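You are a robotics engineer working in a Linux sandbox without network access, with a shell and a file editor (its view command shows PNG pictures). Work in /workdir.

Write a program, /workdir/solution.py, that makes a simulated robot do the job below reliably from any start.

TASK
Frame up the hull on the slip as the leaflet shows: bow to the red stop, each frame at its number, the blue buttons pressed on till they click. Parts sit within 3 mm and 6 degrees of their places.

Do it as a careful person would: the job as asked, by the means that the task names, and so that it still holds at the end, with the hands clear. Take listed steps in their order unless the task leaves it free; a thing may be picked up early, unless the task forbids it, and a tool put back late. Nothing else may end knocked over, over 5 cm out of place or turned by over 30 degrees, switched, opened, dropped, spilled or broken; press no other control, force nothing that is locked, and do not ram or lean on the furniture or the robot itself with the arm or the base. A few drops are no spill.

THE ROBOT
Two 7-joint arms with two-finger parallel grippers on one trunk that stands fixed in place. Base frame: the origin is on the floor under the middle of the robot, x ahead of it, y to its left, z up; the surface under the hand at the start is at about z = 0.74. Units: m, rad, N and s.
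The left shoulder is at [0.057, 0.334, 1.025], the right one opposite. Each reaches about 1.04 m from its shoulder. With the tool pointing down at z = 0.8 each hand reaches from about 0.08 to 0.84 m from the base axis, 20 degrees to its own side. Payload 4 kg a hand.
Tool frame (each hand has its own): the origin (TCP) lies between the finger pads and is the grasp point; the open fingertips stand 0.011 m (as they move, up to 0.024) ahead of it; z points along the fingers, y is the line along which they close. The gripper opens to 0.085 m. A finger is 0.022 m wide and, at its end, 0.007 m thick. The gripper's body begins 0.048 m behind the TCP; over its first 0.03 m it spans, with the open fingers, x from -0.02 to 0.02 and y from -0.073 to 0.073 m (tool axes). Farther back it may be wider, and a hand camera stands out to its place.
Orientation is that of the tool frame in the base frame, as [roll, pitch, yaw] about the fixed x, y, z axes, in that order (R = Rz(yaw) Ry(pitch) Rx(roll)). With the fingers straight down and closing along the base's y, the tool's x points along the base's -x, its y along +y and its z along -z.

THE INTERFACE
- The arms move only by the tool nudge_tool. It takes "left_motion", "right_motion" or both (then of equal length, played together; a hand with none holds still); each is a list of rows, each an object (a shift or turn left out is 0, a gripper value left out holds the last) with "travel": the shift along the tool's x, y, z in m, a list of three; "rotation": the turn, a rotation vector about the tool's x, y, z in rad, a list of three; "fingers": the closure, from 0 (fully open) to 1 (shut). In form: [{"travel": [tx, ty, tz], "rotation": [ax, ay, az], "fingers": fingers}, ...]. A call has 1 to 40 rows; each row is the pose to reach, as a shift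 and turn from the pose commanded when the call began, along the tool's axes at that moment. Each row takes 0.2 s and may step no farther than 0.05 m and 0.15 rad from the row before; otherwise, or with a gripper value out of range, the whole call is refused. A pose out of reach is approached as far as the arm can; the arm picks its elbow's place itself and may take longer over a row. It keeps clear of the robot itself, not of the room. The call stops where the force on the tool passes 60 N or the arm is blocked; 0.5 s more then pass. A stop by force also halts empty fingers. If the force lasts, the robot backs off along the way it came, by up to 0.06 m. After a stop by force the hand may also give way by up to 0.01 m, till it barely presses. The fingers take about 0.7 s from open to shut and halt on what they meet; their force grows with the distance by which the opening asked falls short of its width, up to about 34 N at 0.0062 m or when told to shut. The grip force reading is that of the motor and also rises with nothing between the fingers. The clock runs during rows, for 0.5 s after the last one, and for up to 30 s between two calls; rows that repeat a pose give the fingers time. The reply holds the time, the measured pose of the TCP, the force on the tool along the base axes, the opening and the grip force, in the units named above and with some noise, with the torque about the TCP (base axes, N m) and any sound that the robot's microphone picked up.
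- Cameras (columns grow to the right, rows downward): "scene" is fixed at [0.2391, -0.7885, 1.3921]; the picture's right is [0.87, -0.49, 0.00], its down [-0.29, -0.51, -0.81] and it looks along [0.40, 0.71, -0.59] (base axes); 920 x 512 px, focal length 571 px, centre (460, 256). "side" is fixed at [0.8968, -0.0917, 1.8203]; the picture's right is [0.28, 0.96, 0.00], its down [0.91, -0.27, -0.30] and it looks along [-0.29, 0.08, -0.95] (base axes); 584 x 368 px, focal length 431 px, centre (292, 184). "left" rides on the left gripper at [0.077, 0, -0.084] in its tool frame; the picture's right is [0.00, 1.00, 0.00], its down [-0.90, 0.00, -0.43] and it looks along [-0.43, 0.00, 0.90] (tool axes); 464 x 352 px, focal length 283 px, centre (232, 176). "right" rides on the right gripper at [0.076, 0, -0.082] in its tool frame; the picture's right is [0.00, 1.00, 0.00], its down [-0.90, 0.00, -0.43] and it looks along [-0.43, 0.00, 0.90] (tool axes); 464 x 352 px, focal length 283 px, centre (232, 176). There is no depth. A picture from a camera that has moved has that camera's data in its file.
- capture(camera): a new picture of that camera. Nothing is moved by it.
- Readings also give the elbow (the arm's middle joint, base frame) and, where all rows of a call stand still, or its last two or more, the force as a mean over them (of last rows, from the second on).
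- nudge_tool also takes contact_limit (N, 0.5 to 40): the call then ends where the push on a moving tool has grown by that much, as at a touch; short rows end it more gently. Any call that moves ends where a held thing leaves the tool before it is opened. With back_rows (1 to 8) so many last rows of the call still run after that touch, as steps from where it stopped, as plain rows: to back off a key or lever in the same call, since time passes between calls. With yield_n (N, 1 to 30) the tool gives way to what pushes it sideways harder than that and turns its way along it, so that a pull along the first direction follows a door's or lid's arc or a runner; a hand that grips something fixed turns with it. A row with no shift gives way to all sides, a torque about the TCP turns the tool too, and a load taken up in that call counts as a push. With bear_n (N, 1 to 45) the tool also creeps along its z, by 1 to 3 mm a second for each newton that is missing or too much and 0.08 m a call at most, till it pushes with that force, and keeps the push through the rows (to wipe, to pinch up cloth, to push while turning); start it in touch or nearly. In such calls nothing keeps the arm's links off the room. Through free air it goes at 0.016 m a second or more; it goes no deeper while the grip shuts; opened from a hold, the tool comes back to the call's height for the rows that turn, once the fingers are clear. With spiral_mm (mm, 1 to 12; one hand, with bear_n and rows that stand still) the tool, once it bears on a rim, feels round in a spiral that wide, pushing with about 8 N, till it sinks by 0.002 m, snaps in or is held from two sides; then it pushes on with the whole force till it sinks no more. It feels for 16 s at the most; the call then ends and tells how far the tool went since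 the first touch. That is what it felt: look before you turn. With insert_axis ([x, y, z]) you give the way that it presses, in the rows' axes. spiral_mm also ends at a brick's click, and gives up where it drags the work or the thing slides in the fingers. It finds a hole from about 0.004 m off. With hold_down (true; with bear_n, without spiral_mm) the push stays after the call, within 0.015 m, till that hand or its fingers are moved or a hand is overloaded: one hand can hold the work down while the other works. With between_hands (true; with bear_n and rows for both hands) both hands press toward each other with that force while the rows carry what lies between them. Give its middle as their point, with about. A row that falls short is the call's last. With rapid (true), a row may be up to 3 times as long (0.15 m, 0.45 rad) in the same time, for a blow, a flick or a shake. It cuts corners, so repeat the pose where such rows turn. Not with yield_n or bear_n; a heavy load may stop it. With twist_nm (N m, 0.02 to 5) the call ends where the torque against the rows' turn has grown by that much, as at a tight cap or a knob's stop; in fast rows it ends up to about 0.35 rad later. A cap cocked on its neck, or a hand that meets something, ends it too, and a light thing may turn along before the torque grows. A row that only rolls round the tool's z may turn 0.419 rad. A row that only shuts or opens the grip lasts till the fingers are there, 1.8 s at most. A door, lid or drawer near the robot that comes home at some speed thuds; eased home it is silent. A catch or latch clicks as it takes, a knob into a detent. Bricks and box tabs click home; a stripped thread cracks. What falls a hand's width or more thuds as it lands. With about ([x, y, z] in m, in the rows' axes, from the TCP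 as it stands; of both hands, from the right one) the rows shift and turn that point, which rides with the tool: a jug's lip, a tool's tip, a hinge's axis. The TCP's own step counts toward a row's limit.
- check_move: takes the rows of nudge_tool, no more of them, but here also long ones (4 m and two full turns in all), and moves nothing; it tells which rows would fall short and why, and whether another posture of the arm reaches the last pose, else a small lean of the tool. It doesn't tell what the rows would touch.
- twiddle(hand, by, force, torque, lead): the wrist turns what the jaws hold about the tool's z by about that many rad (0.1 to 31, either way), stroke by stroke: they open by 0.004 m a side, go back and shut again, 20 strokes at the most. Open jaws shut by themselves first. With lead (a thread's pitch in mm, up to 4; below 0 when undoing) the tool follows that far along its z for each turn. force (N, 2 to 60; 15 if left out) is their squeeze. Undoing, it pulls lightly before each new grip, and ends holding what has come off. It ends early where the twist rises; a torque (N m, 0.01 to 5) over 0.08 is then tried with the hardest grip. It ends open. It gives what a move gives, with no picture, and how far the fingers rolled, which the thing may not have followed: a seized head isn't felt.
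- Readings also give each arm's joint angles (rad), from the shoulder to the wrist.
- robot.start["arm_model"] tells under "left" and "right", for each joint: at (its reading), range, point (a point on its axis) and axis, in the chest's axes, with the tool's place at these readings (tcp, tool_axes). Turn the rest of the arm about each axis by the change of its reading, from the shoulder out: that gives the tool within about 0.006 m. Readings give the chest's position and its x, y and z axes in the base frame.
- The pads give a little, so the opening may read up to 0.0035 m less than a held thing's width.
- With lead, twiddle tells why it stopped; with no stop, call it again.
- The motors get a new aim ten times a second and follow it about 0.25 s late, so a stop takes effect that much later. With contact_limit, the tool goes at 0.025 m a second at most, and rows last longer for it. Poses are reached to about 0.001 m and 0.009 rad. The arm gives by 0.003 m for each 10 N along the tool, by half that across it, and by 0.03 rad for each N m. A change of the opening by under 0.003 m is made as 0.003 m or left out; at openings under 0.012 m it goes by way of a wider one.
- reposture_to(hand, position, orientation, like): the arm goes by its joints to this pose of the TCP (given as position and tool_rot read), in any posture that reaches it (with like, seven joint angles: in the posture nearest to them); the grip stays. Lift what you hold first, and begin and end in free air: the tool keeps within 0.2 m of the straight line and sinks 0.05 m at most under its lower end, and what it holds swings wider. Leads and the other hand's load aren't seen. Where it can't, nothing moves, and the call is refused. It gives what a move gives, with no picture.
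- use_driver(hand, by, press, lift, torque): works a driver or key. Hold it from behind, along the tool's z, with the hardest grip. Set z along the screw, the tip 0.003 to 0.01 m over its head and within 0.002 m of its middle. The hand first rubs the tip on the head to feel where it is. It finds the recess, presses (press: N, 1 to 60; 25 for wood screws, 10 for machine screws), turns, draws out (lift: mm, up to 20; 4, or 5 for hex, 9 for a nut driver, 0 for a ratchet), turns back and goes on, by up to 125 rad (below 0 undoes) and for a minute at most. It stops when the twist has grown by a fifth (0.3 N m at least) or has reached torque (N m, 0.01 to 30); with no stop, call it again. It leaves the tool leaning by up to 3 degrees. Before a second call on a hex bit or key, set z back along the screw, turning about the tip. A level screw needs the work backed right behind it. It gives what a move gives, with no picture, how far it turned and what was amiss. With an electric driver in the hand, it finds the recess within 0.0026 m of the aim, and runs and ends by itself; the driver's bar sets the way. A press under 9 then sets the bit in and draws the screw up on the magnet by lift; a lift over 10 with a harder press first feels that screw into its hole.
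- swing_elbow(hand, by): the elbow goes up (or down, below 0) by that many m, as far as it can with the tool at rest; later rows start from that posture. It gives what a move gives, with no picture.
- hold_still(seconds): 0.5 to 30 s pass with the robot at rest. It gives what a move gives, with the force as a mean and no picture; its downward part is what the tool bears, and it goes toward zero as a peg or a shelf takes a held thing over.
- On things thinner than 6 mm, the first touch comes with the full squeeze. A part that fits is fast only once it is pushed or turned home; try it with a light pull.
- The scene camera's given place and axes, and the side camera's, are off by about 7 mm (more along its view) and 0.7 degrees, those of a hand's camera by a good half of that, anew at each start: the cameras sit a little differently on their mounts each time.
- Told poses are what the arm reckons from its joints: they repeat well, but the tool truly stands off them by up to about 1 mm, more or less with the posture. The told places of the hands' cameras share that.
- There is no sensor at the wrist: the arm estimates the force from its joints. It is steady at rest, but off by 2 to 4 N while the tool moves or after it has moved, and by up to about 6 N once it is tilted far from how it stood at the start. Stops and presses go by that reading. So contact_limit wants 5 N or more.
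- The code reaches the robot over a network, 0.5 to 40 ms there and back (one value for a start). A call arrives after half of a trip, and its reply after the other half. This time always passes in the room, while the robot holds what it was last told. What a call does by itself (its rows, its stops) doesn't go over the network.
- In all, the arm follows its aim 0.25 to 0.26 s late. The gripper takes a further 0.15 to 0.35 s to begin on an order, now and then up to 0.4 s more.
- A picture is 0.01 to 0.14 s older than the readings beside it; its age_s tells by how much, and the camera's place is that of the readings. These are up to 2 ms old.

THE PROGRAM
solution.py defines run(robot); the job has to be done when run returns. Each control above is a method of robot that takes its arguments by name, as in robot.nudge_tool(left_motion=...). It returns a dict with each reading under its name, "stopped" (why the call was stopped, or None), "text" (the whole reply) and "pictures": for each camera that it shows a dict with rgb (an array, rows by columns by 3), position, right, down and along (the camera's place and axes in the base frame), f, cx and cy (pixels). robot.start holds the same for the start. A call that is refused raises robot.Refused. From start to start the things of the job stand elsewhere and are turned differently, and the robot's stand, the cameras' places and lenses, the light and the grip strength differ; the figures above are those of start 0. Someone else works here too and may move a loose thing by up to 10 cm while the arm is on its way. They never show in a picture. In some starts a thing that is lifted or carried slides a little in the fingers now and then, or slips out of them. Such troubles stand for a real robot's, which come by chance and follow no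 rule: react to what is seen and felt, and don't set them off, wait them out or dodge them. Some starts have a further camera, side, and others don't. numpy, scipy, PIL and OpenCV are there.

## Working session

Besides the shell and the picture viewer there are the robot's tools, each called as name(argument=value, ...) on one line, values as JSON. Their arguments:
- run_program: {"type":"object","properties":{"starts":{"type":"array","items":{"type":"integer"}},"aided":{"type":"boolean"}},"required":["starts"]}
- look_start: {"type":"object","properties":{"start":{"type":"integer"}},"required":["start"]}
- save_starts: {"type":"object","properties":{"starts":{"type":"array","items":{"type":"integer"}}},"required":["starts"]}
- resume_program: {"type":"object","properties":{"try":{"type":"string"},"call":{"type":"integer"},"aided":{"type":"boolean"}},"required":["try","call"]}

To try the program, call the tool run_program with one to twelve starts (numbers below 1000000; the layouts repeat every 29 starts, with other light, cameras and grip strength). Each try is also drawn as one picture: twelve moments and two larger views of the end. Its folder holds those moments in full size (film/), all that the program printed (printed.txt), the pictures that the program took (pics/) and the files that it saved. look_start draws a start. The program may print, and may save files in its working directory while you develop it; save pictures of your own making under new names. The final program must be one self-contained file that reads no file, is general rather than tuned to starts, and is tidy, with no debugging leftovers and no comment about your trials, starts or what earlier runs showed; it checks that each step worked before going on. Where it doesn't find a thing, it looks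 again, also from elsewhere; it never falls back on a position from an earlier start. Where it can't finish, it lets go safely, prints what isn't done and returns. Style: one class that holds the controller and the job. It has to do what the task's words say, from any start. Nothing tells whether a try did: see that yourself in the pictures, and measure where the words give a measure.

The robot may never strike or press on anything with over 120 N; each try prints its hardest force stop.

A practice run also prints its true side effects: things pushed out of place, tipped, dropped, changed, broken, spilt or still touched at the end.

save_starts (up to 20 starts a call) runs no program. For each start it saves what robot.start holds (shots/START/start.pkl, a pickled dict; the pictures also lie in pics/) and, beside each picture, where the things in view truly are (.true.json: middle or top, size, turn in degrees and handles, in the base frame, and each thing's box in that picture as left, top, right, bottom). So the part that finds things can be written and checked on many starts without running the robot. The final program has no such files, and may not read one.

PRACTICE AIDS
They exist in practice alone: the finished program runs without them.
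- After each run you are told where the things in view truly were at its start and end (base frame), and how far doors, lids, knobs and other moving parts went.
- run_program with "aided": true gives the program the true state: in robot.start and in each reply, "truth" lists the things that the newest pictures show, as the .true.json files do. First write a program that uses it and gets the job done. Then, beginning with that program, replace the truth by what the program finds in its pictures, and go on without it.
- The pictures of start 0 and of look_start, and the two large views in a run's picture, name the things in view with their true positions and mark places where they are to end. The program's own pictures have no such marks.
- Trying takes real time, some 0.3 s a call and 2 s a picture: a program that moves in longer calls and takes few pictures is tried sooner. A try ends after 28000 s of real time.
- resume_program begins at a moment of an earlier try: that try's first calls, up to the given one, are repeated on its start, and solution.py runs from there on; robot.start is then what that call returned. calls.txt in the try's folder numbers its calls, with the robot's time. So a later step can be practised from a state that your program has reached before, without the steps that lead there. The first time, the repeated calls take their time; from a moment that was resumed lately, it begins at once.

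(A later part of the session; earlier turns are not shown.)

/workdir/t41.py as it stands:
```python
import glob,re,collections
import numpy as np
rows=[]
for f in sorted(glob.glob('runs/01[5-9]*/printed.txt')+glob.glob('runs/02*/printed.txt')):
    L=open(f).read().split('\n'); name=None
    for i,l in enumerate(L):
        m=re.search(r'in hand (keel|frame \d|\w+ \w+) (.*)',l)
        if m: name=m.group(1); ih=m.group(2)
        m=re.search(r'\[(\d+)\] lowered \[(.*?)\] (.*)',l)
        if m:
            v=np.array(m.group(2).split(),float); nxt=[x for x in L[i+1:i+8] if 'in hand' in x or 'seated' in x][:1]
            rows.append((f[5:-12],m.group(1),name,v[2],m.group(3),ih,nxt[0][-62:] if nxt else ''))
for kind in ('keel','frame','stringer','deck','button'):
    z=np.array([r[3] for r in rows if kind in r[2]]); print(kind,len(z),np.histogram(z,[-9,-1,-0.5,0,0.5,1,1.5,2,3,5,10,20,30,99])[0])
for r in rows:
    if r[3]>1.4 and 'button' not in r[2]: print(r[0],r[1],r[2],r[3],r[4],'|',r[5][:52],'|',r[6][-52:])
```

```bash
cd /workdir && sed -i "s/name=None/name='?'; ih=''/" t41.py && python t41.py | cut -c1-190
```

```text
keel 29 [ 1  0  1 18  7  0  0  0  1  0  1  0  0]
frame 220 [  0   7 106  85   4   1   0   0   0   0   0  15   2]
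stringer 144 [ 8 27  4  8  2  1  1  5 25 41 22  0  0]
deck 140 [ 0  0 15 29  5  1  0 12 39  1 38  0  0]
button 56 [ 2  0  1  2  2 11 23  8  2  5  0  0  0]
017_start145 72 ? 4.1 [-0.2, -0.2, 1.6] |  | 
017_start145 82 ? 4.3 [-1.0, 1.3, 8.2] |  | [99] seated keel 0.69 1.3 mm 0.4 deg
017_start180 73 ? 3.6 [-1.2, 0.0, 0.2] |  | [88] seated keel 0.73 0.5 mm 0.1 deg
017_start67 111 ? 4.1 [0.4, 2.7, -1.0] |  | [125] seated keel 0.77 1.1 mm 0.6 deg
017_start67 625 ? 1.8 [-2.5, 2.6, 3.4] |  | [634] seated aft button 0.69 0.6 mm 0.0 deg
017_start67 673 ? 2.2 [3.4, -1.9, 9.1] |  | [680] seated fore button 0.84 5.7 mm 2.0 deg
019_start192 218 frame 1 29.2 [0.5, 1.7, -0.5] | 0.43 0.14 [ -8.3  -0.5   1.9   0.5 -51.  -12.5] 1 |  1 0.21 0.34 [  8.4  -0.2  -0.1  -6.3 125.4  -1. ] 2
019_start192 226 frame 1 27.5 [-0.7, 0.9, 0.8] | 0.39 0.30 [-1.3  0.   2.9 -3.7  3.9  2.7] 1 |  1 0.09 0.21 [  0.8   0.1   1.   -4.2 -14.2 -12.5] 2
019_start192 235 frame 1 32.8 [0.5, 1.4, 0.4] | 0.48 0.22 [-13.   -0.4  -1.1  -6.8  35.4 -10.4] 2 |  frame 1 0.46 0.06 [-0.8 -0.   1.9  6.6 26.4 11.2] 1
019_start192 245 frame 1 52.7 [0.1, 0.0, -0.6] | 0.41 0.01 [   2.1    0.3   -1.6    6.4 -106.3    0.  |  frame 1 0.30 0.29 [-1.6  0.1  0.7  4.8 -5.8  2.2] 2
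019_start192 253 frame 1 23.2 [-0.7, 0.2, -0.7] | 0.39 0.01 [   1.7    0.    -3.     1.8 -122.6   -0.3 | frame 1 0.45 -0.01 [-1.1 -0.1 -0.7 -1.5  9.1 -0.6] 1
019_start192 262 frame 1 22.3 [0.5, -0.1, 0.3] | 0.40 -0.02 [0.8 0.  1.5 0.9 1.4 0.3] 1 | frame 1 0.52 -0.04 [-1.8 -0.1  1.9 -1.  39.8 -0.9] 1
019_start192 277 frame 1 22.9 [-1.9, 0.3, -0.8] | 0.50 0.39 [10.7 -0.1  0.1 -7.5 23.5  7.5] 1 |  1 0.46 0.25 [  0.3   0.1   4.    3.1 -61.2  -4.9] 1
019_start192 289 frame 1 23.8 [-0.6, -0.7, -0.6] | 0.46 0.39 [ -5.    0.   -5.5  -8.7 381.8  47.8] 2 |  1 0.14 0.33 [  0.6   0.2   4.9   6.8 -37.8 -10. ] 2
019_start192 301 frame 1 26.3 [-1.0, -0.6, -0.3] | 0.05 0.38 [ 0.   0.1 -0.7  2.8 17.1  1.9] 1 |  frame 1 0.09 0.39 [-0.3 -0.1 -0.1 -0.3 -5.   3.5] 1
019_start192 310 frame 1 26.6 [-2.4, 0.4, -1.8] | 0.08 0.40 [  0.4  -0.    0.4  -0.5 -12.5   1. ] 1 |  frame 1 0.11 0.39 [-0.2 -0.   0.1 -0.4  3.8 -1.7] 1
019_start192 321 frame 1 28.7 [-0.8, 0.5, -0.3] | 0.09 0.39 [ 0.  -0.1  0.1 -0.9 -2.6  0.7] 1 |  frame 1 0.14 0.39 [ 0.1 -0.1  0.3 -1.9 -8.3 -0.9] 1
019_start192 333 frame 1 25.1 [-1.5, 0.5, -1.1] | 0.10 0.39 [-0.1  0.  -0.9  0.2 12.4  4.1] 1 |  frame 1 0.13 0.36 [-0.6  0.3 -0.1  3.9 17.3 -6.4] 2
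019_start192 1270 fore deck 15.2 [-0.2, 0.2, -0.5] | 0.72 0.75 [-0.3 -0.  -0.4 -0.6  4.  -0.8] 1 | ore deck 0.68 0.73 [ 0.   0.   0.2  0.1 -6.5 -0.2] 1
019_start192 1280 fore deck 15.6 [0.7, 0.3, 0.0] | 0.70 0.75 [-0.   0.  -0.1 -1.3  2.7  0.2] 1 | ore deck 0.69 0.73 [ 0.   0.   0.1  3.6 -2.4 -0.6] 1
019_start192 1290 fore deck 15.3 [0.1, 0.1, 0.9] | 0.71 0.76 [-0.  -0.  -0.1 -4.5  2.4  1. ] 1 | ore deck 0.69 0.73 [ 0.1  0.   0.2  2.  -5.8 -0.9] 1
019_start192 1300 fore deck 15.1 [0.3, 1.2, 1.1] | 0.70 0.76 [-0.  -0.  -0.2 -2.3  3.9  0.7] 1 | ore deck 0.68 0.74 [ 0.   0.   0.1  4.  -5.6 -0.3] 1
019_start192 1311 fore deck 14.4 [0.7, 0.2, 0.2] | 0.70 0.76 [-0.  -0.  -0.1 -3.2  2.4  0.7] 1 | ck 0.68 0.73 [  0.1  -0.    0.3  -0.1 -17.7   0.3] 1
019_start192 1320 fore deck 13.6 [-0.2, 0.5, 0.0] | 0.71 0.74 [ 0.  -0.  -0.1 -2.   2.3 -0.4] 1 | ck 0.69 0.75 [  0.2   0.    0.4   2.2 -27.8   0.4] 1
019_start192 1335 fore deck 15.0 [1.2, 0.4, -0.3] | 0.70 0.76 [ 0.  -0.  -0.2 -1.6  4.3 -0.6] 1 | ck 0.69 0.74 [  0.2   0.    0.   -0.7 -10.5  -0.5] 1
019_start192 1344 fore deck 14.0 [0.1, -0.6, -0.1] | 0.70 0.74 [-0.1 -0.  -0.  -1.7  0.8  1.2] 1 | ck 0.68 0.73 [  0.2   0.    0.2  -1.2 -26.1  -0.1] 1
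019_start192 1352 fore deck 14.7 [0.7, 0.2, -0.2] | 0.70 0.75 [ 0.   0.   0.   1.1  2.7 -0.8] 1 | ck 0.71 0.75 [  0.1  -0.    0.2  -0.8 -13.9   0.8] 1
019_start192 1363 fore deck 14.5 [-0.2, -0.6, 0.8] | 0.72 0.76 [-0.   0.  -0.   1.2  1.8 -0.5] 1 | ck 0.72 0.74 [  0.1  -0.    0.2   2.6 -15.2   0.1] 1
019_start192 1371 fore deck 15.2 [2.1, 0.7, 1.1] | 0.70 0.77 [-0.   0.  -0.   0.7  2.9 -0.6] 1 | ck 0.71 0.75 [  0.1  -0.    0.1  -0.8 -10.8   0.8] 1
019_start192 1383 fore deck 14.4 [0.2, 0.2, -1.1] | 0.71 0.78 [ 0.   0.  -0.   1.7  3.5 -1.1] 1 | ck 0.69 0.77 [  0.2  -0.    0.1  -3.5 -22.3   0.7] 1
019_start192 1398 fore deck 14.6 [0.4, -0.2, 0.8] | 0.68 0.74 [ 0.   0.  -0.1  3.8  0.3 -0.5] 1 | ore deck 0.69 0.76 [ 0.  -0.   0.2 -1.9 -7.6  0.5] 1
019_start192 1408 fore deck 15.2 [-1.3, -0.9, 0.3] | 0.69 0.76 [-0.   0.  -0.1  0.9  0.5 -1. ] 1 | ore deck 0.69 0.78 [ 0.1 -0.   0.1  1.2 -3.8  0.7] 1
019_start192 1417 fore deck 15.1 [-0.6, 0.4, 1.0] | 0.70 0.76 [-0.   0.  -0.   1.5 -0.3 -0.9] 1 | ore deck 0.70 0.77 [-0.  -0.   0.  -3.4  0.1  1.4] 1
019_start192 1427 fore deck 15.8 [0.1, 0.4, 0.7] | 0.70 0.76 [-0.   0.  -0.   3.8 -0.4 -1. ] 1 | ore deck 0.72 0.76 [ 0.  -0.   0.1 -0.  -0.7  0.6] 1
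019_start192 1435 fore deck 15.5 [-0.7, -0.3, 0.1] | 0.70 0.76 [-0.  -0.  -0.  -2.  -0.6 -0.6] 1 | ore deck 0.70 0.77 [ 0.  -0.  -0.   0.9  1.1  1. ] 1
019_start192 1445 fore deck 15.3 [0.2, 0.7, 1.4] | 0.70 0.75 [-0.   0.  -0.   1.1 -0.9 -1.2] 1 | ore deck 0.71 0.77 [ 0.  -0.   0.   0.5  0.1  1.2] 1
019_start192 1459 fore deck 15.1 [0.2, -0.9, 1.5] | 0.70 0.77 [-0.1  0.  -0.   0.3  2.8 -1.3] 1 | ore deck 0.71 0.75 [ 0.1 -0.   0.1 -2.4 -5.6  0.7] 1
019_start192 1468 fore deck 15.1 [0.8, 0.1, 1.7] | 0.70 0.76 [-0.   0.  -0.1  1.4  3.4 -1. ] 1 | ore deck 0.71 0.74 [ 0.  -0.   0.1 -1.7 -3.   1.5] 1
019_start192 1478 fore deck 15.0 [0.6, -0.7, 0.6] | 0.71 0.76 [-0.   0.  -0.1  1.5  3.9 -1.4] 1 | ore deck 0.71 0.75 [ 0.  -0.   0.1 -1.1 -4.2  1.2] 1
019_start192 1488 fore deck 15.2 [0.2, -0.4, 0.0] | 0.70 0.77 [-0.   0.  -0.1  1.2  3.4 -0.9] 1 | ore deck 0.71 0.76 [ 0.  -0.   0.1 -1.1 -3.2  0.8] 1
019_start192 1498 fore deck 15.4 [-1.3, -0.9, 1.3] | 0.70 0.77 [-0.   0.  -0.1  1.4  2.9 -0.8] 1 | ore deck 0.72 0.75 [ 0.  -0.   0.  -2.6 -2.5  0.5] 1
019_start192 1509 fore deck 15.2 [0.3, 0.2, 0.1] | 0.71 0.77 [-0.   0.  -0.1  1.9  2.5 -0.7] 1 | ore deck 0.72 0.77 [ 0.  -0.   0.1 -2.5 -2.8  1. ] 1
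019_start192 1525 fore deck 14.9 [-0.1, 1.0, 1.2] | 0.70 0.77 [ 0.   0.  -0.2  2.1  4.8 -0.9] 1 | ore deck 0.71 0.76 [ 0.   0.   0.   0.  -4.7  0.9] 1
019_start192 1534 fore deck 14.9 [-0.3, 0.4, 0.5] | 0.70 0.77 [ 0.   0.   0.   1.1  1.3 -1. ] 1 | ore deck 0.70 0.75 [ 0.  -0.   0.1 -1.2 -3.5  1.2] 1
019_start192 1545 fore deck 15.3 [0.0, 0.4, 1.4] | 0.70 0.77 [-0.1  0.  -0.1  0.3  2.9 -1.1] 1 | ore deck 0.70 0.76 [ 0.1 -0.   0.1 -0.5 -2.6  1.1] 1
019_start192 1553 fore deck 14.9 [-1.0, 1.6, -0.3] | 0.70 0.77 [-0.   0.  -0.1  0.5  2.7 -1.1] 1 | ore deck 0.71 0.74 [ 0.  -0.   0.1 -0.5 -4.8  1.3] 1
019_start192 1565 fore deck 14.9 [0.2, 0.5, 0.7] | 0.69 0.77 [-0.   0.  -0.2  1.2  5.1 -0.9] 1 | ore deck 0.71 0.75 [ 0.  -0.   0.1 -0.8 -3.3  0.7] 1
019_start192 1576 fore deck 14.8 [-0.2, 1.6, 0.9] | 0.71 0.77 [ 0.   0.   0.   0.9  1.7 -0.8] 1 | ore deck 0.70 0.77 [ 0.  -0.  -0.  -0.7 -1.7  0.9] 1
019_start192 1591 fore deck 15.4 [-0.3, 0.3, 0.7] | 0.70 0.77 [ 0.   0.  -0.1  0.8  3.7 -0.9] 1 | ore deck 0.71 0.76 [-0.  -0.   0.2  0.5 -4.9  0.7] 1
019_start192 1600 fore deck 15.1 [-1.5, 0.9, 0.2] | 0.71 0.77 [-0.   0.  -0.   0.5  2.2 -1.1] 1 | ore deck 0.71 0.75 [ 0.1 -0.  -0.1 -1.3 -1.3  1. ] 1
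019_start192 1609 fore deck 15.9 [0.1, 0.3, 0.5] | 0.70 0.77 [-0.1  0.   0.1  0.9  0.7 -0.9] 1 | ck 0.70 0.77 [ -0.5  -0.   -2.   -1.8 -36.6   1. ] 1
019_start192 1618 fore deck 10.1 [-0.3, 0.7, 0.9] | 0.70 0.79 [-0.   0.  -0.2  0.1  4.4 -1.5] 1 | ck 0.67 0.79 [  1.1   0.1   0.7   2.6 -99.1   1.5] 1
019_start192 1626 fore deck 15.1 [-0.8, -0.1, 0.5] | 0.71 0.76 [-0.1 -0.  -0.1 -0.4  3.  -0.5] 1 | ore deck 0.69 0.75 [ 0.1 -0.   0.2  0.5 -5.3 -0.1] 1
019_start192 1637 fore deck 14.8 [-0.5, 1.3, 1.2] | 0.67 0.77 [-0.1 -0.  -0.1 -0.4  1.1 -0.1] 1 | ore deck 0.70 0.76 [ 0.1  0.   0.1  2.2 -0.8  0. ] 1
020_start230 112 keel 14.7 [-0.1, 1.4, 0.2] | 0.52 0.40 [-1.2  0.2 -9.6 11.4 21.9 -0.7] 1 | el 0.62 0.68 [  1.4  -0.4  -9.5 -11.9 -28.5   2.5] 1
021_start279 686 frame 8 25.5 [-1.2, -0.7, -0.6] | 0.53 0.71 [  1.5   0.1  -1.6  -2.3 -55.5   8.3] 1 |  8 0.54 0.71 [  1.1  -0.   -0.9   1.5 -31.1  -9.6] 1
022_start352 463 starboard stringer 11.9 [-0.8, -0.6, 1.0] | 0.73 0.50 [-4.8  0.1  2.1 11.8  5.2  1.5] 1 | er 0.75 0.53 [  7.7  -0.3  -4.5  -6.8 -56.7   1.5] 1
022_start352 472 starboard stringer 10.1 [-1.0, -0.8, 3.2] | 0.77 0.52 [ 0.6 -0.1 -0.3 -7.6 -1.4 -0.8] 1 | er 0.73 0.55 [  6.7  -0.2  -3.1  -7.6 -55.6   1.8] 1
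022_start352 482 starboard stringer 12.1 [-0.2, 0.3, -0.1] | 0.72 0.59 [ 5.6  0.1 -0.4 -3.6  2.2 -2.8] 1 | er 0.72 0.50 [  0.8   0.   -0.5 -14.4   0.1  -2.6] 1
022_start352 493 starboard stringer 11.8 [-1.0, -0.9, -1.0] | 0.74 0.57 [-0.4 -0.2  0.2  3.3 -4.4  3.1] 1 | stringer 0.71 0.55 [-0.  -0.   0.5  1.   4.1  0.9] 1
022_start352 501 starboard stringer 12.0 [-2.4, -0.2, 0.8] | 0.74 0.59 [-0.1  0.   0.3 -0.8  6.7 -0.6] 1 | stringer 0.73 0.54 [ 0.2  0.  -0.6  1.4 -8.2  0.4] 1
022_start352 511 starboard stringer 12.1 [-0.2, -2.1, 2.1] | 0.74 0.61 [-0.2 -0.1  0.7 -2.   7.9  0.4] 1 | er 0.75 0.58 [  0.2  -0.1  -0.9 -10.3  -8.2  -1.2] 1
022_start565 76 keel 3.7 [-1.2, 1.9, 0.1] | 0.54 0.77 [-0.4  0.1 -0.2 -1.2  1.1 -2.1] 1 | el 0.49 0.77 [  0.9   0.    0.4  -1.8 -25.    0.3] 1
023_start717 802 frame 8 23.7 [-1.7, -0.6, 3.6] | 0.51 0.67 [-0.5  0.2 -0.8  0.8 34.3  7.8] 1 |  frame 8 0.38 0.51 [-0.6  0.2  0.2  3.  -0.5 -0.2] 1
023_start717 811 frame 8 23.9 [-0.2, 1.5, 1.2] | 0.51 0.61 [ 0.3  0.1 -0.   1.2  5.2  1.3] 1 |  frame 8 0.40 0.50 [-0.2 -0.   0.5 -0.7 -4.   0.3] 1
023_start717 819 frame 8 24.7 [0.2, -0.8, -0.9] | 0.59 0.62 [ 0.7 -0.3  0.6 -2.2 -9.8 -7.4] 1 |  frame 8 0.40 0.52 [-0.9  0.2 -0.7  5.3 10.3 -3.9] 1
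023_start717 924 port stringer 4.8 [0.2, 1.4, 2.9] | 0.47 0.58 [  1.5  -0.1   1.1  -3.1 -13.5  -0.1] 2 | er 0.54 0.58 [ -1.7  -0.1   1.5 -13.6  57.8  -0.8] 2
023_start717 934 port stringer 2.8 [-0.1, 3.4, 8.3] | 0.50 0.50 [-5.3 -0.1  0.2 -6.6 -5.8 -0.2] 2 | stringer 0.50 0.58 [-0.9 -0.2  2.4 -1.  64.5  1.3] 2
023_start717 1011 port stringer 5.4 [-0.1, 0.4, 3.3] | 0.43 0.80 [ -2.4  -0.3   0.8 -19.8   0.5   0.1] 2 | er 0.54 0.62 [  3.3   0.    0.3  -4.7 -52.1  -3. ] 1
023_start717 1021 port stringer 4.0 [1.6, 0.5, 5.6] | 0.58 0.72 [-2.7 -0.1 -0.1 -2.8 -0.4  1.6] 1 | er 0.60 0.61 [  4.1   0.1   0.4   3.3 -59.1  -3.8] 1
023_start717 1030 port stringer 4.2 [2.2, 1.3, 7.0] | 0.59 0.73 [-3.7 -0.   0.   2.6 -0.7  1.3] 1 | er 0.61 0.59 [  4.7   0.1   0.5   0.6 -61.2  -1.8] 1
023_start717 1039 port stringer 4.7 [1.8, 0.7, 6.0] | 0.64 0.71 [-4.2 -0.  -0.1  2.2  2.   0.3] 1 | er 0.65 0.64 [  7.2   0.    0.5  -1.6 -51.2   1.5] 1
023_start717 1047 port stringer 4.8 [1.4, -1.5, 2.0] | 0.70 0.72 [-6.6 -0.  -0.   1.3  0.3 -2.3] 1 | er 0.67 0.63 [  3.2   0.1   0.3   4.  -54.4  -3.4] 1
023_start717 1056 port stringer 6.0 [0.4, -1.0, 2.6] | 0.67 0.72 [ -3.   -0.3  -0.2 -12.6   2.5   4. ] 1 | er 0.70 0.58 [  3.8   0.2   0.3  10.7 -59.3  -3.8] 1
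023_start717 1134 port stringer 3.8 [-0.6, 1.3, 9.1] | 0.72 0.63 [-0.1  0.1  0.4  8.6  8.6 -1.6] 1 | stringer 0.77 0.55 [-0.9  0.1 -0.4  7.5 56.3 -1.2] 1
023_start717 1144 port stringer 5.1 [-1.4, 0.8, 3.8] | 0.74 0.62 [ 0.3 -0.   0.9 -1.3 15.9 -0.3] 1 | stringer 0.78 0.57 [-0.8  0.2 -0.3 12.3 57.7 -1.9] 1
023_start717 1152 port stringer 4.6 [-1.7, -0.9, 3.5] | 0.74 0.63 [-0.1 -0.   0.2 -5.1  3.   1. ] 1 | stringer 0.76 0.56 [-0.4  0.   0.2  1.2 62.9 -3.9] 1
023_start717 1162 port stringer 5.4 [0.5, -0.4, 5.5] | 0.73 0.60 [-0.4 -0.   0.1 -0.1 -1.8  1.4] 1 | stringer 0.73 0.60 [-0.6  0.1  0.4  5.5 56.9 -2. ] 1
023_start717 1173 port stringer 4.5 [-1.3, 0.2, 4.2] | 0.70 0.62 [ 0.  -0.  -0.  -1.8  2.3  0.8] 1 | stringer 0.72 0.59 [-0.4  0.2  0.6 13.2 57.3 -4.5] 1
023_start717 1183 port stringer 13.3 [-2.6, -0.7, 0.7] | 0.70 0.60 [-0.4 -0.  -0.3 -3.3 -0.4  2.6] 1 | stringer 0.69 0.61 [-0.1 -0.   0.5  1.1  0.1  0.1] 1
023_start717 1241 port stringer 6.5 [-0.7, 0.9, 2.8] | 0.74 0.62 [-0.6  0.2  1.8  6.5 10.8 -0.9] 1 | stringer 0.73 0.57 [-0.6  0.   0.4  3.6 70.9 -1.5] 1
023_start717 1251 port stringer 5.8 [-0.2, 0.8, 4.1] | 0.74 0.58 [ 0.1  0.1 -0.1  3.5 -0.2  1.4] 1 | stringer 0.72 0.54 [-0.4  0.3 -0.7 15.  54.9 -1.3] 1
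023_start717 1263 port stringer 5.6 [-2.1, -0.9, 3.7] | 0.70 0.63 [-0.2  0.1  0.5  2.3 14.2 -0.9] 1 | stringer 0.76 0.56 [-0.3  0.1 -0.2 14.3 57.1 -2.3] 1
023_start717 1273 port stringer 5.5 [-1.6, 0.9, 3.5] | 0.74 0.63 [ -0.4  -0.4  -0.2 -21.6  11.9  -0.6] 1 | stringer 0.73 0.55 [-0.6  0.2  0.8 12.1 61.5 -2.9] 1
023_start717 1284 port stringer 4.5 [-0.9, -0.5, 3.2] | 0.72 0.62 [ -0.1  -0.3  -0.  -17.3   7.9  -0.9] 1 | stringer 0.52 0.49 [-0.2 -0.  -0.7 -5.2 61.2 -3.5] 2
023_start717 1294 port stringer 14.9 [-0.9, 0.0, 3.4] | 0.71 0.63 [-0.3  0.1 -0.1  8.6 -2.8  3.1] 1 | stringer 0.77 0.58 [ 0.1 -0.2  0.1 -7.4  1.9  1.8] 1
023_start717 1350 port stringer 15.6 [-0.7, 2.1, 1.4] | 0.76 0.63 [ 0.5 -0.1  0.5 -6.8 -6.3 -0.5] 1 | stringer 0.73 0.59 [-0.1 -0.2 -1.  -8.5 11.4  0.8] 1
023_start717 1362 port stringer 8.1 [0.2, 0.9, 4.7] | 0.73 0.62 [  0.2  -0.1   0.9  -4.9 -14.6  -0.3] 1 | er 0.47 0.61 [ -0.1  -0.2  -2.5 -13.6 -44.1  -0.7] 2
023_start717 1371 port stringer 14.7 [-0.9, 2.2, 1.1] | 0.71 0.60 [  0.7   0.2   0.6   9.1 -14.3  -0.4] 1 | stringer 0.68 0.60 [-0.3  0.2 -1.2  3.1 13.1 -1.3] 1
023_start717 1383 port stringer 11.0 [-1.7, 0.5, 2.6] | 0.66 0.62 [  0.1  -0.    0.8   2.1 -14.8   0.5] 1 | er 0.69 0.58 [ -1.4  -0.1  -1.8 -13.7 -29.1  -0.5] 1
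023_start717 1395 port stringer 6.0 [-1.2, 1.8, 3.1] | 0.71 0.66 [  1.5  -0.2  -0.5 -10.5  -5.   -0. ] 1 | er 0.58 0.57 [  0.6   0.1  -1.5  -1.2 -56.   -4.2] 1
023_start717 1404 port stringer 7.1 [-1.0, 0.1, 1.8] | 0.66 0.65 [ 0.1  0.1  0.2 10.  -3.8  1.3] 1 | er 0.66 0.58 [  0.3   0.1  -2.2  -0.9 -57.   -3.9] 1
023_start717 1461 port stringer 6.3 [0.2, -1.3, 2.5] | 0.61 0.61 [ -0.4  -0.    0.6  -3.5 -14.5  -0.8] 1 | er 0.48 0.52 [  4.6  -0.1  -0.6  -7.6 -62.3  -2.1] 2
023_start717 1472 port stringer 5.7 [-1.5, -1.0, 2.6] | 0.65 0.60 [ -4.1  -0.    1.1  -0.3 -12.7   0.2] 1 | er 0.69 0.54 [ -0.3  -0.1  -0.8  -5.4 -65.9  -1.7] 1
023_start717 1484 port stringer 5.6 [-1.2, 1.5, 3.0] | 0.66 0.60 [ 0.8 -0.   0.9 -3.9 -8.7  1.1] 1 | er 0.75 0.56 [ -0.9  -0.2  -0.7 -10.1 -57.6  -2.1] 1
023_start717 1494 port stringer 5.0 [-1.5, 0.9, 3.0] | 0.69 0.60 [ 1.8  0.2  1.  15.6 -8.9 -0.1] 1 | er 0.77 0.55 [  0.4  -0.2  -0.5 -10.7 -53.4  -2.2] 1
023_start717 1504 port stringer 4.1 [-0.4, 0.4, 7.2] | 0.70 0.61 [ 0.1 -0.1  0.9 -3.7 -9.4  0.4] 1 | er 0.77 0.56 [  0.1  -0.2  -0.2 -13.7 -60.7  -3.5] 1
023_start717 1516 port stringer 12.2 [-1.2, 1.1, 0.9] | 0.73 0.62 [ 0.3  0.3 -0.1 15.  -0.5  2.1] 1 | er 0.75 0.52 [ -0.8  -0.    0.1  -3.4 -38.5  -5.6] 2
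023_start717 1576 port stringer 9.7 [-0.9, 1.7, 3.3] | 0.71 0.61 [ -0.1  -0.2   1.9  -5.9 -13.5   0.3] 1 | er 0.69 0.59 [ -1.3  -0.1  -2.6 -12.3 -47.3   0. ] 1
023_start717 1586 port stringer 7.7 [-0.7, 0.4, 2.8] | 0.71 0.63 [  1.6  -0.1   0.3  -0.5 -13.6  -0.3] 1 | er 0.48 0.60 [ -0.2  -0.1  -3.1 -14.  -48.2  -3.4] 2
< truncated lines 106-118 >
... 0.  -0.5 -6.9 -0.5  1. ] 1 | stringer 0.73 0.56 [ 1.2 -0.1  0.7  2.7 46.5 -0.7] 1
023_start717 1799 starboard stringer 4.9 [-2.6, 0.2, 4.5] | 0.72 0.54 [-1.3  0.  -0.9 -1.6 -4.4 -1.2] 1 | stringer 0.48 0.56 [ 0.1 -0.   1.   0.9 53.  -0.7] 2
023_start717 1811 starboard stringer 5.7 [-3.1, -0.9, 4.1] | 0.71 0.53 [ 1.2  0.1 -0.1  6.6 -3.5  0. ] 2 | stringer 0.47 0.59 [-1.6  0.3  0.6 10.7 48.3 -2.3] 2
023_start717 1823 starboard stringer 5.0 [-2.2, -1.3, 6.0] | 0.45 0.54 [1.7 0.1 0.6 8.1 0.  0.3] 2 | stringer 0.53 0.48 [ 0.4  0.1 -0.7 17.6 51.   5.6] 2
023_start717 1897 starboard stringer 4.2 [-2.9, -1.3, 6.5] | 0.66 0.69 [ 0.6  0.2  0.9 11.7 -0.8 -1.2] 1 | stringer 0.66 0.65 [-4.1 -0.1  0.3  0.5 45.3 -4. ] 1
023_start717 1905 starboard stringer 4.8 [-1.1, -0.9, 3.2] | 0.65 0.69 [3.8 0.2 0.4 1.4 3.5 3.9] 1 | stringer 0.68 0.69 [-0.5 -0.  -0.3  2.8 40.5  0.7] 1
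023_start717 1915 starboard stringer 4.8 [0.5, 0.4, 3.2] | 0.62 0.70 [ 0.1  0.1  0.3 -0.6  2.2 -0.7] 1 | stringer 0.70 0.60 [-5.2 -0.2  0.1 -2.  45.5 -1.9] 1
023_start717 1924 starboard stringer 4.0 [-1.4, -1.7, 7.0] | 0.61 0.70 [ 4.8  0.1  0.6 -0.4  3.   1.3] 1 | stringer 0.68 0.64 [-3.1 -0.2  0.   0.4 39.  -4.2] 1
023_start717 1934 starboard stringer 5.3 [-1.8, -0.8, 0.2] | 0.62 0.69 [ 2.7  0.1  0.4 -3.9  7.9  3.8] 1 | stringer 0.63 0.61 [-4.8  0.1  0.  12.3 47.  -2.8] 1
023_start717 1945 starboard stringer 4.6 [0.0, 0.0, 1.6] | 0.60 0.70 [4.4 0.2 0.3 2.5 3.6 1.8] 1 | stringer 0.64 0.62 [-4.2 -0.2  0.6 -7.2 45.9 -0.6] 1
023_start717 2017 starboard stringer 4.3 [-1.4, -2.1, 2.8] | 0.62 0.74 [-0.1  0.1  0.9  4.5 -4.6 -2. ] 1 | stringer 0.66 0.65 [-0.5  0.1  0.6 11.6 46.1  3.3] 1
023_start717 2027 starboard stringer 4.3 [-2.9, -1.2, 6.9] | 0.63 0.68 [ 0.3  0.2 -0.2  8.2 -0.6 -2.5] 1 | stringer 0.51 0.62 [ 2.7 -0.3  0.1 -9.3 48.3 -3.8] 2
023_start717 2035 starboard stringer 5.0 [-0.2, -0.5, 1.8] | 0.64 0.66 [-2.9  0.1  0.1 -3.7  2.1  2.9] 1 | stringer 0.53 0.65 [-0.9  0.1  0.2 12.5 48.9 -0.3] 2
023_start717 2047 starboard stringer 4.9 [-2.1, -2.1, 0.7] | 0.65 0.70 [ 0.4  0.2 -0.1  7.  -0.6 -0.3] 1 | stringer 0.50 0.66 [-0.8  0.8  0.3 55.  46.1 -1.9] 2
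023_start717 2058 starboard stringer 6.6 [-2.9, -1.5, 0.9] | 0.45 0.71 [ 0.4  0.1  0.2  0.2  0.9 -2.2] 2 | stringer 0.74 0.61 [-0.9 -0.1 -0.6  1.7 31.7  1.1] 2
023_start717 2067 starboard stringer 14.0 [-0.5, 0.0, 0.4] | 0.54 0.65 [ 0.7 -0.   0.5 -8.2  2.3 -2.5] 1 | er 0.57 0.65 [  0.2  -0.2   0.8 -15.7   4.7   0.6] 1
023_start717 2145 starboard stringer 5.0 [-1.7, -1.8, 1.7] | 0.63 0.69 [ -0.4  -0.2   0.7 -11.    1.   -1.1] 1 | er 0.63 0.62 [  4.    0.1   0.3  -5.1 -47.3   0.9] 1
023_start717 2157 starboard stringer 5.5 [-1.4, -1.1, 2.1] | 0.63 0.70 [-3.7 -0.1 -0.  -0.6  2.9 -1. ] 1 | er 0.68 0.64 [  5.6   0.1   0.2  -2.4 -47.8   1.8] 1
023_start717 2167 starboard stringer 5.6 [-1.5, -0.8, 2.1] | 0.62 0.71 [ -5.   -0.3   0.4 -11.7  -2.   -1.4] 1 | er 0.68 0.70 [  0.4   0.2  -0.3   5.  -47.6  -0.5] 1
023_start717 2177 starboard stringer 5.6 [-1.1, -0.4, 1.3] | 0.62 0.71 [-0.1  0.   0.8  5.  -1.5 -0.2] 1 | er 0.66 0.64 [  3.2   0.2  -0.1   4.9 -40.5  -3.1] 1
023_start717 2187 starboard stringer 4.5 [-3.3, -2.4, 5.6] | 0.61 0.71 [-2.8 -0.3  0.4 -9.1 -6.1  2.5] 1 | er 0.67 0.62 [  4.9   0.3   0.1  10.7 -48.5  -7.8] 1
023_start717 2199 starboard stringer 5.0 [-2.3, -1.2, 1.9] | 0.63 0.69 [-4.3 -0.2  0.5  1.5 -4.3  5.9] 1 | er 0.63 0.63 [  4.   -0.1   0.2 -11.4 -51.2   0.1] 1
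023_start717 2271 starboard stringer 2.0 [-2.5, -1.1, 6.7] | 0.64 0.70 [ 0.3  0.1  0.3  4.1  2.1 -0.5] 1 | stringer 0.63 0.67 [ 6.7  0.2  2.5 16.1 51.4  0.9] 2
023_start717 2282 starboard stringer 1.8 [-1.6, -2.6, 6.7] | 0.67 0.68 [-7.  -0.1 -0.5 -2.7  2.6  1.1] 1 | stringer 0.69 0.36 [ 4.9  0.1 -2.4  3.4  8.9  5.6] 1
023_start717 2388 starboard stringer 5.6 [-3.7, 2.1, 5.2] | 0.67 0.48 [  2.9   0.1   1.4   3.  -12.   -3. ] 2 | er 0.63 0.47 [ -3.3  -0.3  -0.2 -22.8 -57.8  -1.6] 2
023_start717 2396 starboard stringer 5.7 [-4.7, 1.1, 4.2] | 0.65 0.40 [ 2.3 -0.  -0.9 -2.2 -2.7  1.6] 2 | er 0.66 0.49 [ -2.3   0.1   1.4   3.4 -61.4  -1.9] 2
023_start717 2408 starboard stringer 15.7 [-3.2, 0.7, 2.8] | 0.70 0.48 [  0.6   0.   -0.1   5.4 -11.6   0.4] 2 | er 0.68 0.48 [  2.3  -0.1  -0.5  -6.6 -12.6   1.1] 2
023_start717 2468 starboard stringer 6.6 [-4.0, 1.7, 5.4] | 0.67 0.55 [-0.  -0.1  3.3  1.8  7.6 -1.8] 1 | er 0.65 0.53 [  0.4  -0.1  -1.4 -10.  -54.2   1.6] 2
023_start717 2478 starboard stringer 5.1 [-3.4, 0.3, 3.1] | 0.67 0.54 [ 0.3 -0.1  0.  -9.7  0.1 -4. ] 1 | er 0.67 0.54 [ -0.9   0.1   0.3   1.  -52.3   1.5] 2
023_start717 2490 starboard stringer 5.4 [-3.3, -0.1, 5.5] | 0.70 0.55 [  0.8  -0.2   0.6  -0.5 -10.4   1. ] 1 | er 0.74 0.53 [ -0.4   0.1  -0.6   1.4 -54.8  -1.5] 2
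023_start717 2501 starboard stringer 5.3 [-3.4, 0.2, 5.1] | 0.73 0.56 [ 0.7  0.   0.2  1.9  0.3 -1.4] 1 | er 0.67 0.52 [  0.8  -0.1  -0.1  -9.3 -52.8   1. ] 2
023_start717 2513 starboard stringer 5.2 [-4.0, 0.2, 5.4] | 0.69 0.54 [-1.1 -0.  -0.4 -4.1  2.8 -2. ] 2 | er 0.64 0.55 [ -5.6  -0.1   0.6  -8.2 -51.2   1.9] 1
023_start717 2523 starboard stringer 5.5 [-3.5, -0.7, 6.6] | 0.69 0.56 [ 5.7  0.2  0.2 15.7 -6.3 -2.5] 1 | er 0.49 0.55 [  1.2   0.1   0.1   2.3 -52.7   0.5] 2
023_start717 2603 starboard stringer 3.9 [-1.7, 0.9, 4.8] | 0.64 0.53 [ 0.3  0.   2.2 -2.1  5.2 -1. ] 2 | stringer 0.58 0.55 [-2.5  0.1  2.5  9.6 61.7 -0.1] 2
023_start717 2611 starboard stringer 14.8 [-2.6, -0.7, 3.4] | 0.65 0.55 [ 2.1  0.   0.2 -1.3  6.  -0.1] 2 | stringer 0.71 0.55 [-2.1  0.1 -0.2  7.7 -4.6 -0.3] 1
023_start717 2619 starboard stringer 3.9 [-3.1, 0.0, 6.0] | 0.69 0.54 [-0.3  0.   1.3 -1.8 -3.9  0.1] 1 | stringer 0.74 0.54 [-0.7 -0.1  1.4  0.7 65.7  0.5] 2
023_start717 2628 starboard stringer 2.6 [-5.3, 1.7, 10.6] | 0.72 0.56 [ 0.7  0.   0.8 -3.5  7.8  0.1] 1 | stringer 0.75 0.52 [ 3.8  0.1  2.  10.5 63.  -0.7] 2
023_start717 2637 starboard stringer 2.9 [-2.6, -0.3, 6.1] | 0.75 0.57 [-3.8  0.2 -0.7  6.6 -1.4  0.4] 1 | stringer 0.77 0.58 [-1.5  0.2  3.4  7.5 69.5 -2. ] 1
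023_start717 2648 starboard stringer 2.5 [-5.0, 1.5, 9.3] | 0.68 0.59 [ 2.5  0.1  0.5 -0.2  6.  -0.6] 1 | er 0.57 0.55 [ -1.5  -0.6   2.4 -21.8  64.6   3.9] 2
023_start717 2688 aft deck 3.2 [-4.0, 0.6, 9.1] | 0.80 0.74 [ -0.3   0.   -0.6  10.7 -11.5   0.3] 1 | aft deck 0.76 0.73 [ 0.3 -0.1  0.2  1.4 10.1  0.5] 1
023_start717 2698 aft deck 3.0 [-4.6, -0.5, 7.3] | 0.82 0.75 [ -0.3   0.   -0.2  -1.1 -10.2   0.2] 1 | aft deck 0.77 0.73 [ 0.4 -0.   0.2 -0.2 10.3  0.2] 1
023_start717 2707 aft deck 3.4 [-4.7, -0.6, 4.0] | 0.82 0.77 [-0.4  0.  -0.2 -0.2 -8.9 -0.5] 1 | aft deck 0.78 0.74 [ 0.  -0.  -0.  -0.5  0.7  0.6] 1
023_start717 2715 aft deck 2.9 [-2.8, -0.8, 8.3] | 0.81 0.78 [-0.  -0.  -0.   0.9 -1.7 -0.5] 1 | aft deck 0.75 0.75 [ 0.3 -0.   0.2  1.2 10.3 -0.1] 1
023_start717 2724 aft deck 8.8 [-4.8, -0.2, 1.0] | 0.81 0.77 [-0.3  0.1 -0.1 -2.2 -8.4  0.3] 1 | aft deck 0.79 0.74 [-0.8 -0.1  0.7 -9.7 80.6 -2.5] 1
023_start717 2735 aft deck 3.2 [-2.8, -0.2, 4.3] | 0.81 0.77 [-0.2  0.  -0.1  1.4 -6.5 -0.9] 1 | aft deck 0.80 0.75 [ 0.1 -0.   0.2  1.9  5.6  0.4] 1
023_start717 2794 aft deck 3.0 [-2.5, 1.9, 9.6] | 0.75 0.64 [ 0.1 -0.1 -0.1 -1.5  0.4 -1. ] 1 | aft deck 0.75 0.65 [ 0.1 -0.   0.   3.7 -0.6 -0.5] 1
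023_start717 2804 aft deck 3.7 [-2.2, 0.4, 9.9] | 0.75 0.67 [-0.1  0.  -0.  -4.2  0.6  0.9] 1 | aft deck 0.76 0.65 [ 0.1  0.1  0.1 -0.3  0.7 -0.2] 1
023_start717 2814 aft deck 2.9 [-2.5, 2.8, 8.5] | 0.73 0.66 [-0.1 -0.  -0.   0.3  1.1 -0. ] 1 | aft deck 0.75 0.66 [ 0.1 -0.   0.   3.4 -0.6 -0.4] 1
023_start717 2826 aft deck 3.2 [-2.7, 0.7, 4.1] | 0.75 0.65 [-0.1  0.1  0.  -5.1  1.4  1. ] 1 | aft deck 0.76 0.66 [ 0.  -0.1 -0.1  7.9 -0.7 -0.2] 1
023_start717 2836 aft deck 3.1 [-1.4, 1.2, 9.4] | 0.74 0.64 [-0.   0.1  0.  -7.7  0.3 -0.4] 1 | aft deck 0.77 0.65 [ 0.1  0.1  0.  -2.3  0.4 -0.1] 1
023_start717 2847 aft deck 12.2 [-2.5, 0.6, 1.8] | 0.76 0.67 [-0.1 -0.1 -0.   3.7  0.2  0.6] 1 | aft deck 0.75 0.67 [-0.3  0.1  0.2  2.9 27.3 -0.5] 1
023_start717 2903 aft deck 3.4 [-2.5, 2.8, 3.3] | 0.69 0.70 [ 0.  -0.1  0.1 -9.3  0.  -2.9] 1 | aft deck 0.67 0.69 [ 0.1 -0.  -0.   0.4  2.4 -0.5] 1
023_start717 2913 aft deck 2.4 [-3.9, 1.8, 8.3] | 0.70 0.69 [ 0.   0.   0.   1.4 -1.6  1.7] 1 | aft deck 0.69 0.68 [-0.1 -0.   0.  -0.8  0.8 -0.3] 1
023_start717 2922 aft deck 2.4 [-3.8, 4.4, 8.6] | 0.71 0.68 [ 0.   0.   0.  -0.7 -1.3 -0. ] 1 | aft deck 0.68 0.67 [-0.1 -0.  -0.   0.5  1.8  0.6] 1
023_start717 2932 aft deck 3.6 [-3.7, 1.2, 10.3] | 0.70 0.69 [ 0.   0.   0.1 -2.1 -1.6 -0.5] 1 | aft deck 0.69 0.68 [ 0.1 -0.  -0.1  3.6  4.2  0.7] 1
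023_start717 2940 aft deck 2.3 [-2.9, 4.2, 8.8] | 0.72 0.68 [ 0.1  0.   0.   0.  -1.6 -0.5] 1 | aft deck 0.68 0.67 [-0.3  0.   0.1 -0.5 -3.3  0.8] 1
023_start717 2948 aft deck 2.3 [-3.1, 1.8, 5.3] | 0.69 0.69 [ 0.1  0.  -0.   0.4  1.1 -0.5] 1 | aft deck 0.70 0.67 [-0.1 -0.   0.  -0.3  0.2  0.4] 1
023_start717 3005 aft deck 3.4 [-2.3, 2.8, 9.3] | 0.73 0.70 [-0.  -0.1 -0.1  2.8 -2.   0.5] 1 | aft deck 0.74 0.71 [ 0.1  0.   0.  -2.6 -1.1  0.7] 1
023_start717 3016 aft deck 3.4 [-4.3, 2.3, 9.3] | 0.72 0.70 [-0.1  0.   0.1  0.9  2.7 -1.4] 1 | aft deck 0.73 0.70 [ 0.  -0.  -0.1  1.  -2.2  1. ] 1
023_start717 3027 aft deck 4.0 [-2.4, 3.8, 4.5] | 0.70 0.70 [-0.   0.  -0.  -1.6  0.8 -0.4] 1 | aft deck 0.74 0.69 [ 0.1  0.  -0.  -0.4 -0.5  0.5] 1
023_start717 3037 aft deck 3.8 [-2.7, 2.0, 4.4] | 0.73 0.70 [-0.   0.   0.   1.6  1.  -1.6] 1 | aft deck 0.74 0.70 [ 0.  -0.  -0.  -2.  -0.8  1.5] 1
023_start717 3045 aft deck 3.1 [-2.6, 1.8, 8.6] | 0.73 0.69 [-0.  -0.   0.   2.   1.4 -0.9] 1 | aft deck 0.73 0.71 [ 0.  -0.  -0.1  0.1 -2.2  0.7] 1
023_start717 3055 aft deck 3.4 [-2.1, 1.9, 10.3] | 0.72 0.68 [-0.   0.1  0.1 -1.5  2.3 -0.9] 1 | aft deck 0.74 0.71 [ 0.  -0.1 -0.   3.4 -0.9  0.7] 1
023_start717 3111 aft deck 3.3 [-1.6, 2.5, 7.7] | 0.68 0.61 [-0.   0.2  0.2  1.3 -2.1  6.4] 1 | aft deck 0.66 0.59 [ 0.2 -0.   0.  -1.6  3.2 -0.9] 1
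023_start717 3120 aft deck 3.9 [-2.7, 2.5, 9.7] | 0.68 0.61 [-0.1  0.   0.1  1.7 -1.6 -0.1] 1 | aft deck 0.66 0.61 [ 0.1 -0.  -0.1 -1.4  2.  -0.6] 1
023_start717 3130 aft deck 4.1 [-3.1, 3.4, 5.3] | 0.68 0.61 [-0.   0.   0.1  0.9 -0.  -0.5] 1 | aft deck 0.66 0.60 [ 0.  -0.  -0.1 -1.4 -0.2  0. ] 1
023_start717 3142 aft deck 3.9 [-2.6, 2.3, 3.9] | 0.69 0.61 [-0.2  0.   0.   1.3 -1.9  0.2] 1 | aft deck 0.65 0.61 [-0.1 -0.  -0.1 -0.2 -0.5 -0.6] 1
023_start717 3150 aft deck 3.6 [-2.0, 2.0, 9.5] | 0.69 0.61 [ 0.1  0.   0.1 -0.2  1.1 -0.2] 1 | aft deck 0.60 0.59 [ 0.3 -0.3 -0.8 -9.2 -5.9  0.7] 1
023_start717 3158 aft deck 3.8 [-2.5, 2.9, 3.8] | 0.69 0.62 [-0.2  0.3  0.8  9.7  7.2 -1.4] 1 | aft deck 0.66 0.60 [-0.1 -0.1 -0.1 -0.9 -2.2  0.6] 1
023_start717 3213 aft deck 2.5 [-1.6, 5.2, 9.0] | 0.69 0.69 [ 0.2  0.  -0.2  2.9 -2.9 -4.7] 1 | aft deck 0.69 0.70 [-0.  -0.  -0.  -0.7  1.3  1.2] 1
023_start717 3225 aft deck 2.5 [-1.6, 2.4, 4.7] | 0.70 0.69 [-0.   0.   0.1 -0.  -1.2 -0.3] 1 | aft deck 0.70 0.68 [-0.  -0.  -0.   0.2  0.4  0.8] 1
023_start717 3233 aft deck 2.3 [-3.7, 3.3, 7.8] | 0.69 0.69 [ 0.1  0.   0.   1.8 -0.   0.1] 1 | aft deck 0.71 0.69 [-0.   0.   0.  -3.  -0.   0.9] 1
023_start717 3242 aft deck 2.5 [-2.8, 1.6, 6.9] | 0.69 0.71 [-0.  -0.  -0.   0.4 -0.7 -0.5] 1 | aft deck 0.70 0.68 [ 0.  -0.  -0.   0.   2.7  0.9] 1
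023_start717 3253 aft deck 2.7 [-2.3, 1.8, 8.3] | 0.70 0.70 [-0.  -0.  -0.   0.2 -1.9 -0.5] 1 | aft deck 0.69 0.69 [-0.1 -0.   0.1 -1.4  1.  -0.1] 1
023_start717 3264 aft deck 2.5 [-2.2, 1.4, 3.3] | 0.70 0.69 [ 0.   0.  -0.   0.9 -0.8  0.1] 1 | aft deck 0.70 0.69 [ 0.  -0.  -0.   0.6  2.5  1.7] 1
023_start717 3324 aft deck 4.1 [-1.3, 3.4, 5.0] | 0.75 0.71 [-0.  -0.1 -0.2 -5.7  2.3  3.4] 1 | aft deck 0.74 0.70 [-0.   0.   0.   2.1  0.6 -0.2] 1
023_start717 3335 aft deck 4.2 [-0.2, 4.1, 3.5] | 0.75 0.72 [-0.  -0.   0.1 -0.  -1.  -0.3] 1 | aft deck 0.73 0.70 [ 0.   0.  -0.1  0.1  1.9 -0.3] 1
023_start717 3346 aft deck 4.2 [-2.2, 2.4, 4.0] | 0.76 0.72 [ 0.   0.   0.1  0.5 -0.3 -0.1] 1 | aft deck 0.74 0.72 [-0.   0.  -0.1  1.  -0.6  0.1] 1
023_start717 3358 aft deck 3.7 [-3.2, 4.0, 9.1] | 0.76 0.74 [ 0.  -0.   0.1  0.2  0.6 -0.4] 1 | aft deck 0.74 0.72 [ 0.   0.  -0.1 -0.2  1.2 -0.2] 1
023_start717 3368 aft deck 4.1 [0.0, 1.7, 4.4] | 0.76 0.71 [ 0.  -0.1  0.  -1.3 -0.4 -0.3] 1 | aft deck 0.74 0.69 [-0.   0.  -0.   0.7 -0.1  0. ] 1
023_start717 3379 aft deck 4.2 [-2.2, 2.1, 3.4] | 0.76 0.71 [ 0.   0.   0.1  1.3 -0.4  0.3] 1 | aft deck 0.74 0.71 [-0.1 -0.  -0.1 -0.8 -0.6 -0.5] 1
023_start717 3433 aft deck 4.1 [-0.9, 2.6, 2.8] | 0.68 0.61 [ 0.1 -0.   0.5  1.1  3.4  0.3] 1 | aft deck 0.65 0.61 [ 0.  -0.1 -0.1 -1.  -0.6  0.2] 1
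023_start717 3442 aft deck 3.8 [-1.8, 2.7, 2.7] | 0.70 0.60 [-0.2  0.   0.1  1.3 -2.   0.5] 1 | aft deck 0.65 0.61 [ 0.1 -0.  -0.1 -0.9  1.1 -0.2] 1
023_start717 3450 aft deck 3.8 [-2.2, 2.7, 3.7] | 0.70 0.61 [-0.1  0.   0.1  0.7 -1.   0.1] 1 | aft deck 0.66 0.60 [ 0.2 -0.  -0.1 -1.6  2.8 -0.6] 1
023_start717 3460 aft deck 4.1 [-1.5, 1.5, 2.3] | 0.70 0.61 [-0.1  0.   0.1  1.2 -1.   0.1] 1 | aft deck 0.65 0.61 [-0.  -0.  -0.1 -0.8 -1.   0.2] 1
023_start717 3468 aft deck 4.2 [-3.5, 2.2, 1.8] | 0.69 0.64 [-0.1  0.   0.1  0.9 -0.3  0.2] 1 | aft deck 0.66 0.60 [-0.1 -0.  -0.   0.2 -0.9  0. ] 1
023_start717 3478 aft deck 4.1 [-0.9, 1.4, 5.5] | 0.69 0.59 [ 0.   0.   0.  -0.   0.2  0. ] 1 | aft deck 0.65 0.60 [ 0.1 -0.  -0.1 -1.   1.1 -0.6] 1
023_start717 3537 aft deck 3.8 [-2.1, 1.1, 4.6] | 0.74 0.77 [ 0.4 -0.1 -0.2 -5.6 -0.5 -4.3] 1 | aft deck 0.73 0.74 [-0.1 -0.   0.1  3.7  0.4  1.4] 1
023_start717 3546 aft deck 4.1 [-2.8, 2.9, 3.4] | 0.73 0.77 [ 0.1  0.  -0.1 -3.  -0.6 -0.7] 1 | aft deck 0.72 0.75 [-0.1 -0.   0.1  2.6  1.   0.8] 1
023_start717 3555 aft deck 3.7 [-2.6, 3.0, 3.6] | 0.73 0.76 [ 0.1 -0.  -0.1 -1.3 -0.2 -0.3] 1 | aft deck 0.73 0.75 [-0.1  0.   0.1  1.5  0.3  1. ] 1
023_start717 3565 aft deck 3.8 [-2.6, 1.7, 3.7] | 0.72 0.78 [ 0.  -0.  -0.1 -2.  -0.2 -0.7] 1 | aft deck 0.72 0.75 [-0.  -0.   0.   2.9  0.4  0.8] 1
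023_start717 3575 aft deck 3.4 [-3.5, 2.4, 2.5] | 0.72 0.77 [ 0.   0.  -0.  -2.4 -0.2 -0.2] 1 | aft deck 0.73 0.77 [-0.   0.   0.1  1.5  0.2  0.3] 1
023_start717 3585 aft deck 12.6 [-1.8, 2.0, 2.9] | 0.72 0.77 [ 0.1  0.  -0.1 -0.6 -0.4  0.4] 1 | aft deck 0.74 0.78 [-0.  -0.   0.1  0.5 -0.1  0.3] 1
023_start721 402 frame 5 22.8 [-0.5, -0.6, -0.5] | 0.42 0.68 [-0.6  0.7  0.2 16.1  5.1 -2.6] 1 |  frame 5 0.54 0.68 [-0.2  0.2  0.   1.3  0.8  3.4] 1
024_start707 521 port stringer 14.4 [0.5, 1.3, 1.3] | 0.65 0.73 [  0.6  -0.2  -0.1 -13.1  -3.1   2.1] 1 | 3 0.66 [  -6.6   -0.1   -0.4   -8.8 -175.9   -5.1] 1
024_start707 531 port stringer 13.9 [1.3, 0.0, 2.1] | 0.71 0.76 [ 8.2  0.  -0.1 -0.1  4.8 -0.7] 1 | 4 0.66 [  -8.2    0.1    0.1    4.5 -174.6   -6.1] 1
024_start707 541 port stringer 12.7 [0.4, 1.2, 2.5] | 0.72 0.76 [ 9.7  0.  -0.4 -1.6  3.6  1.3] 1 | 7 0.66 [  -3.4   -0.2    0.6   -4.9 -173.    -8.9] 1
```

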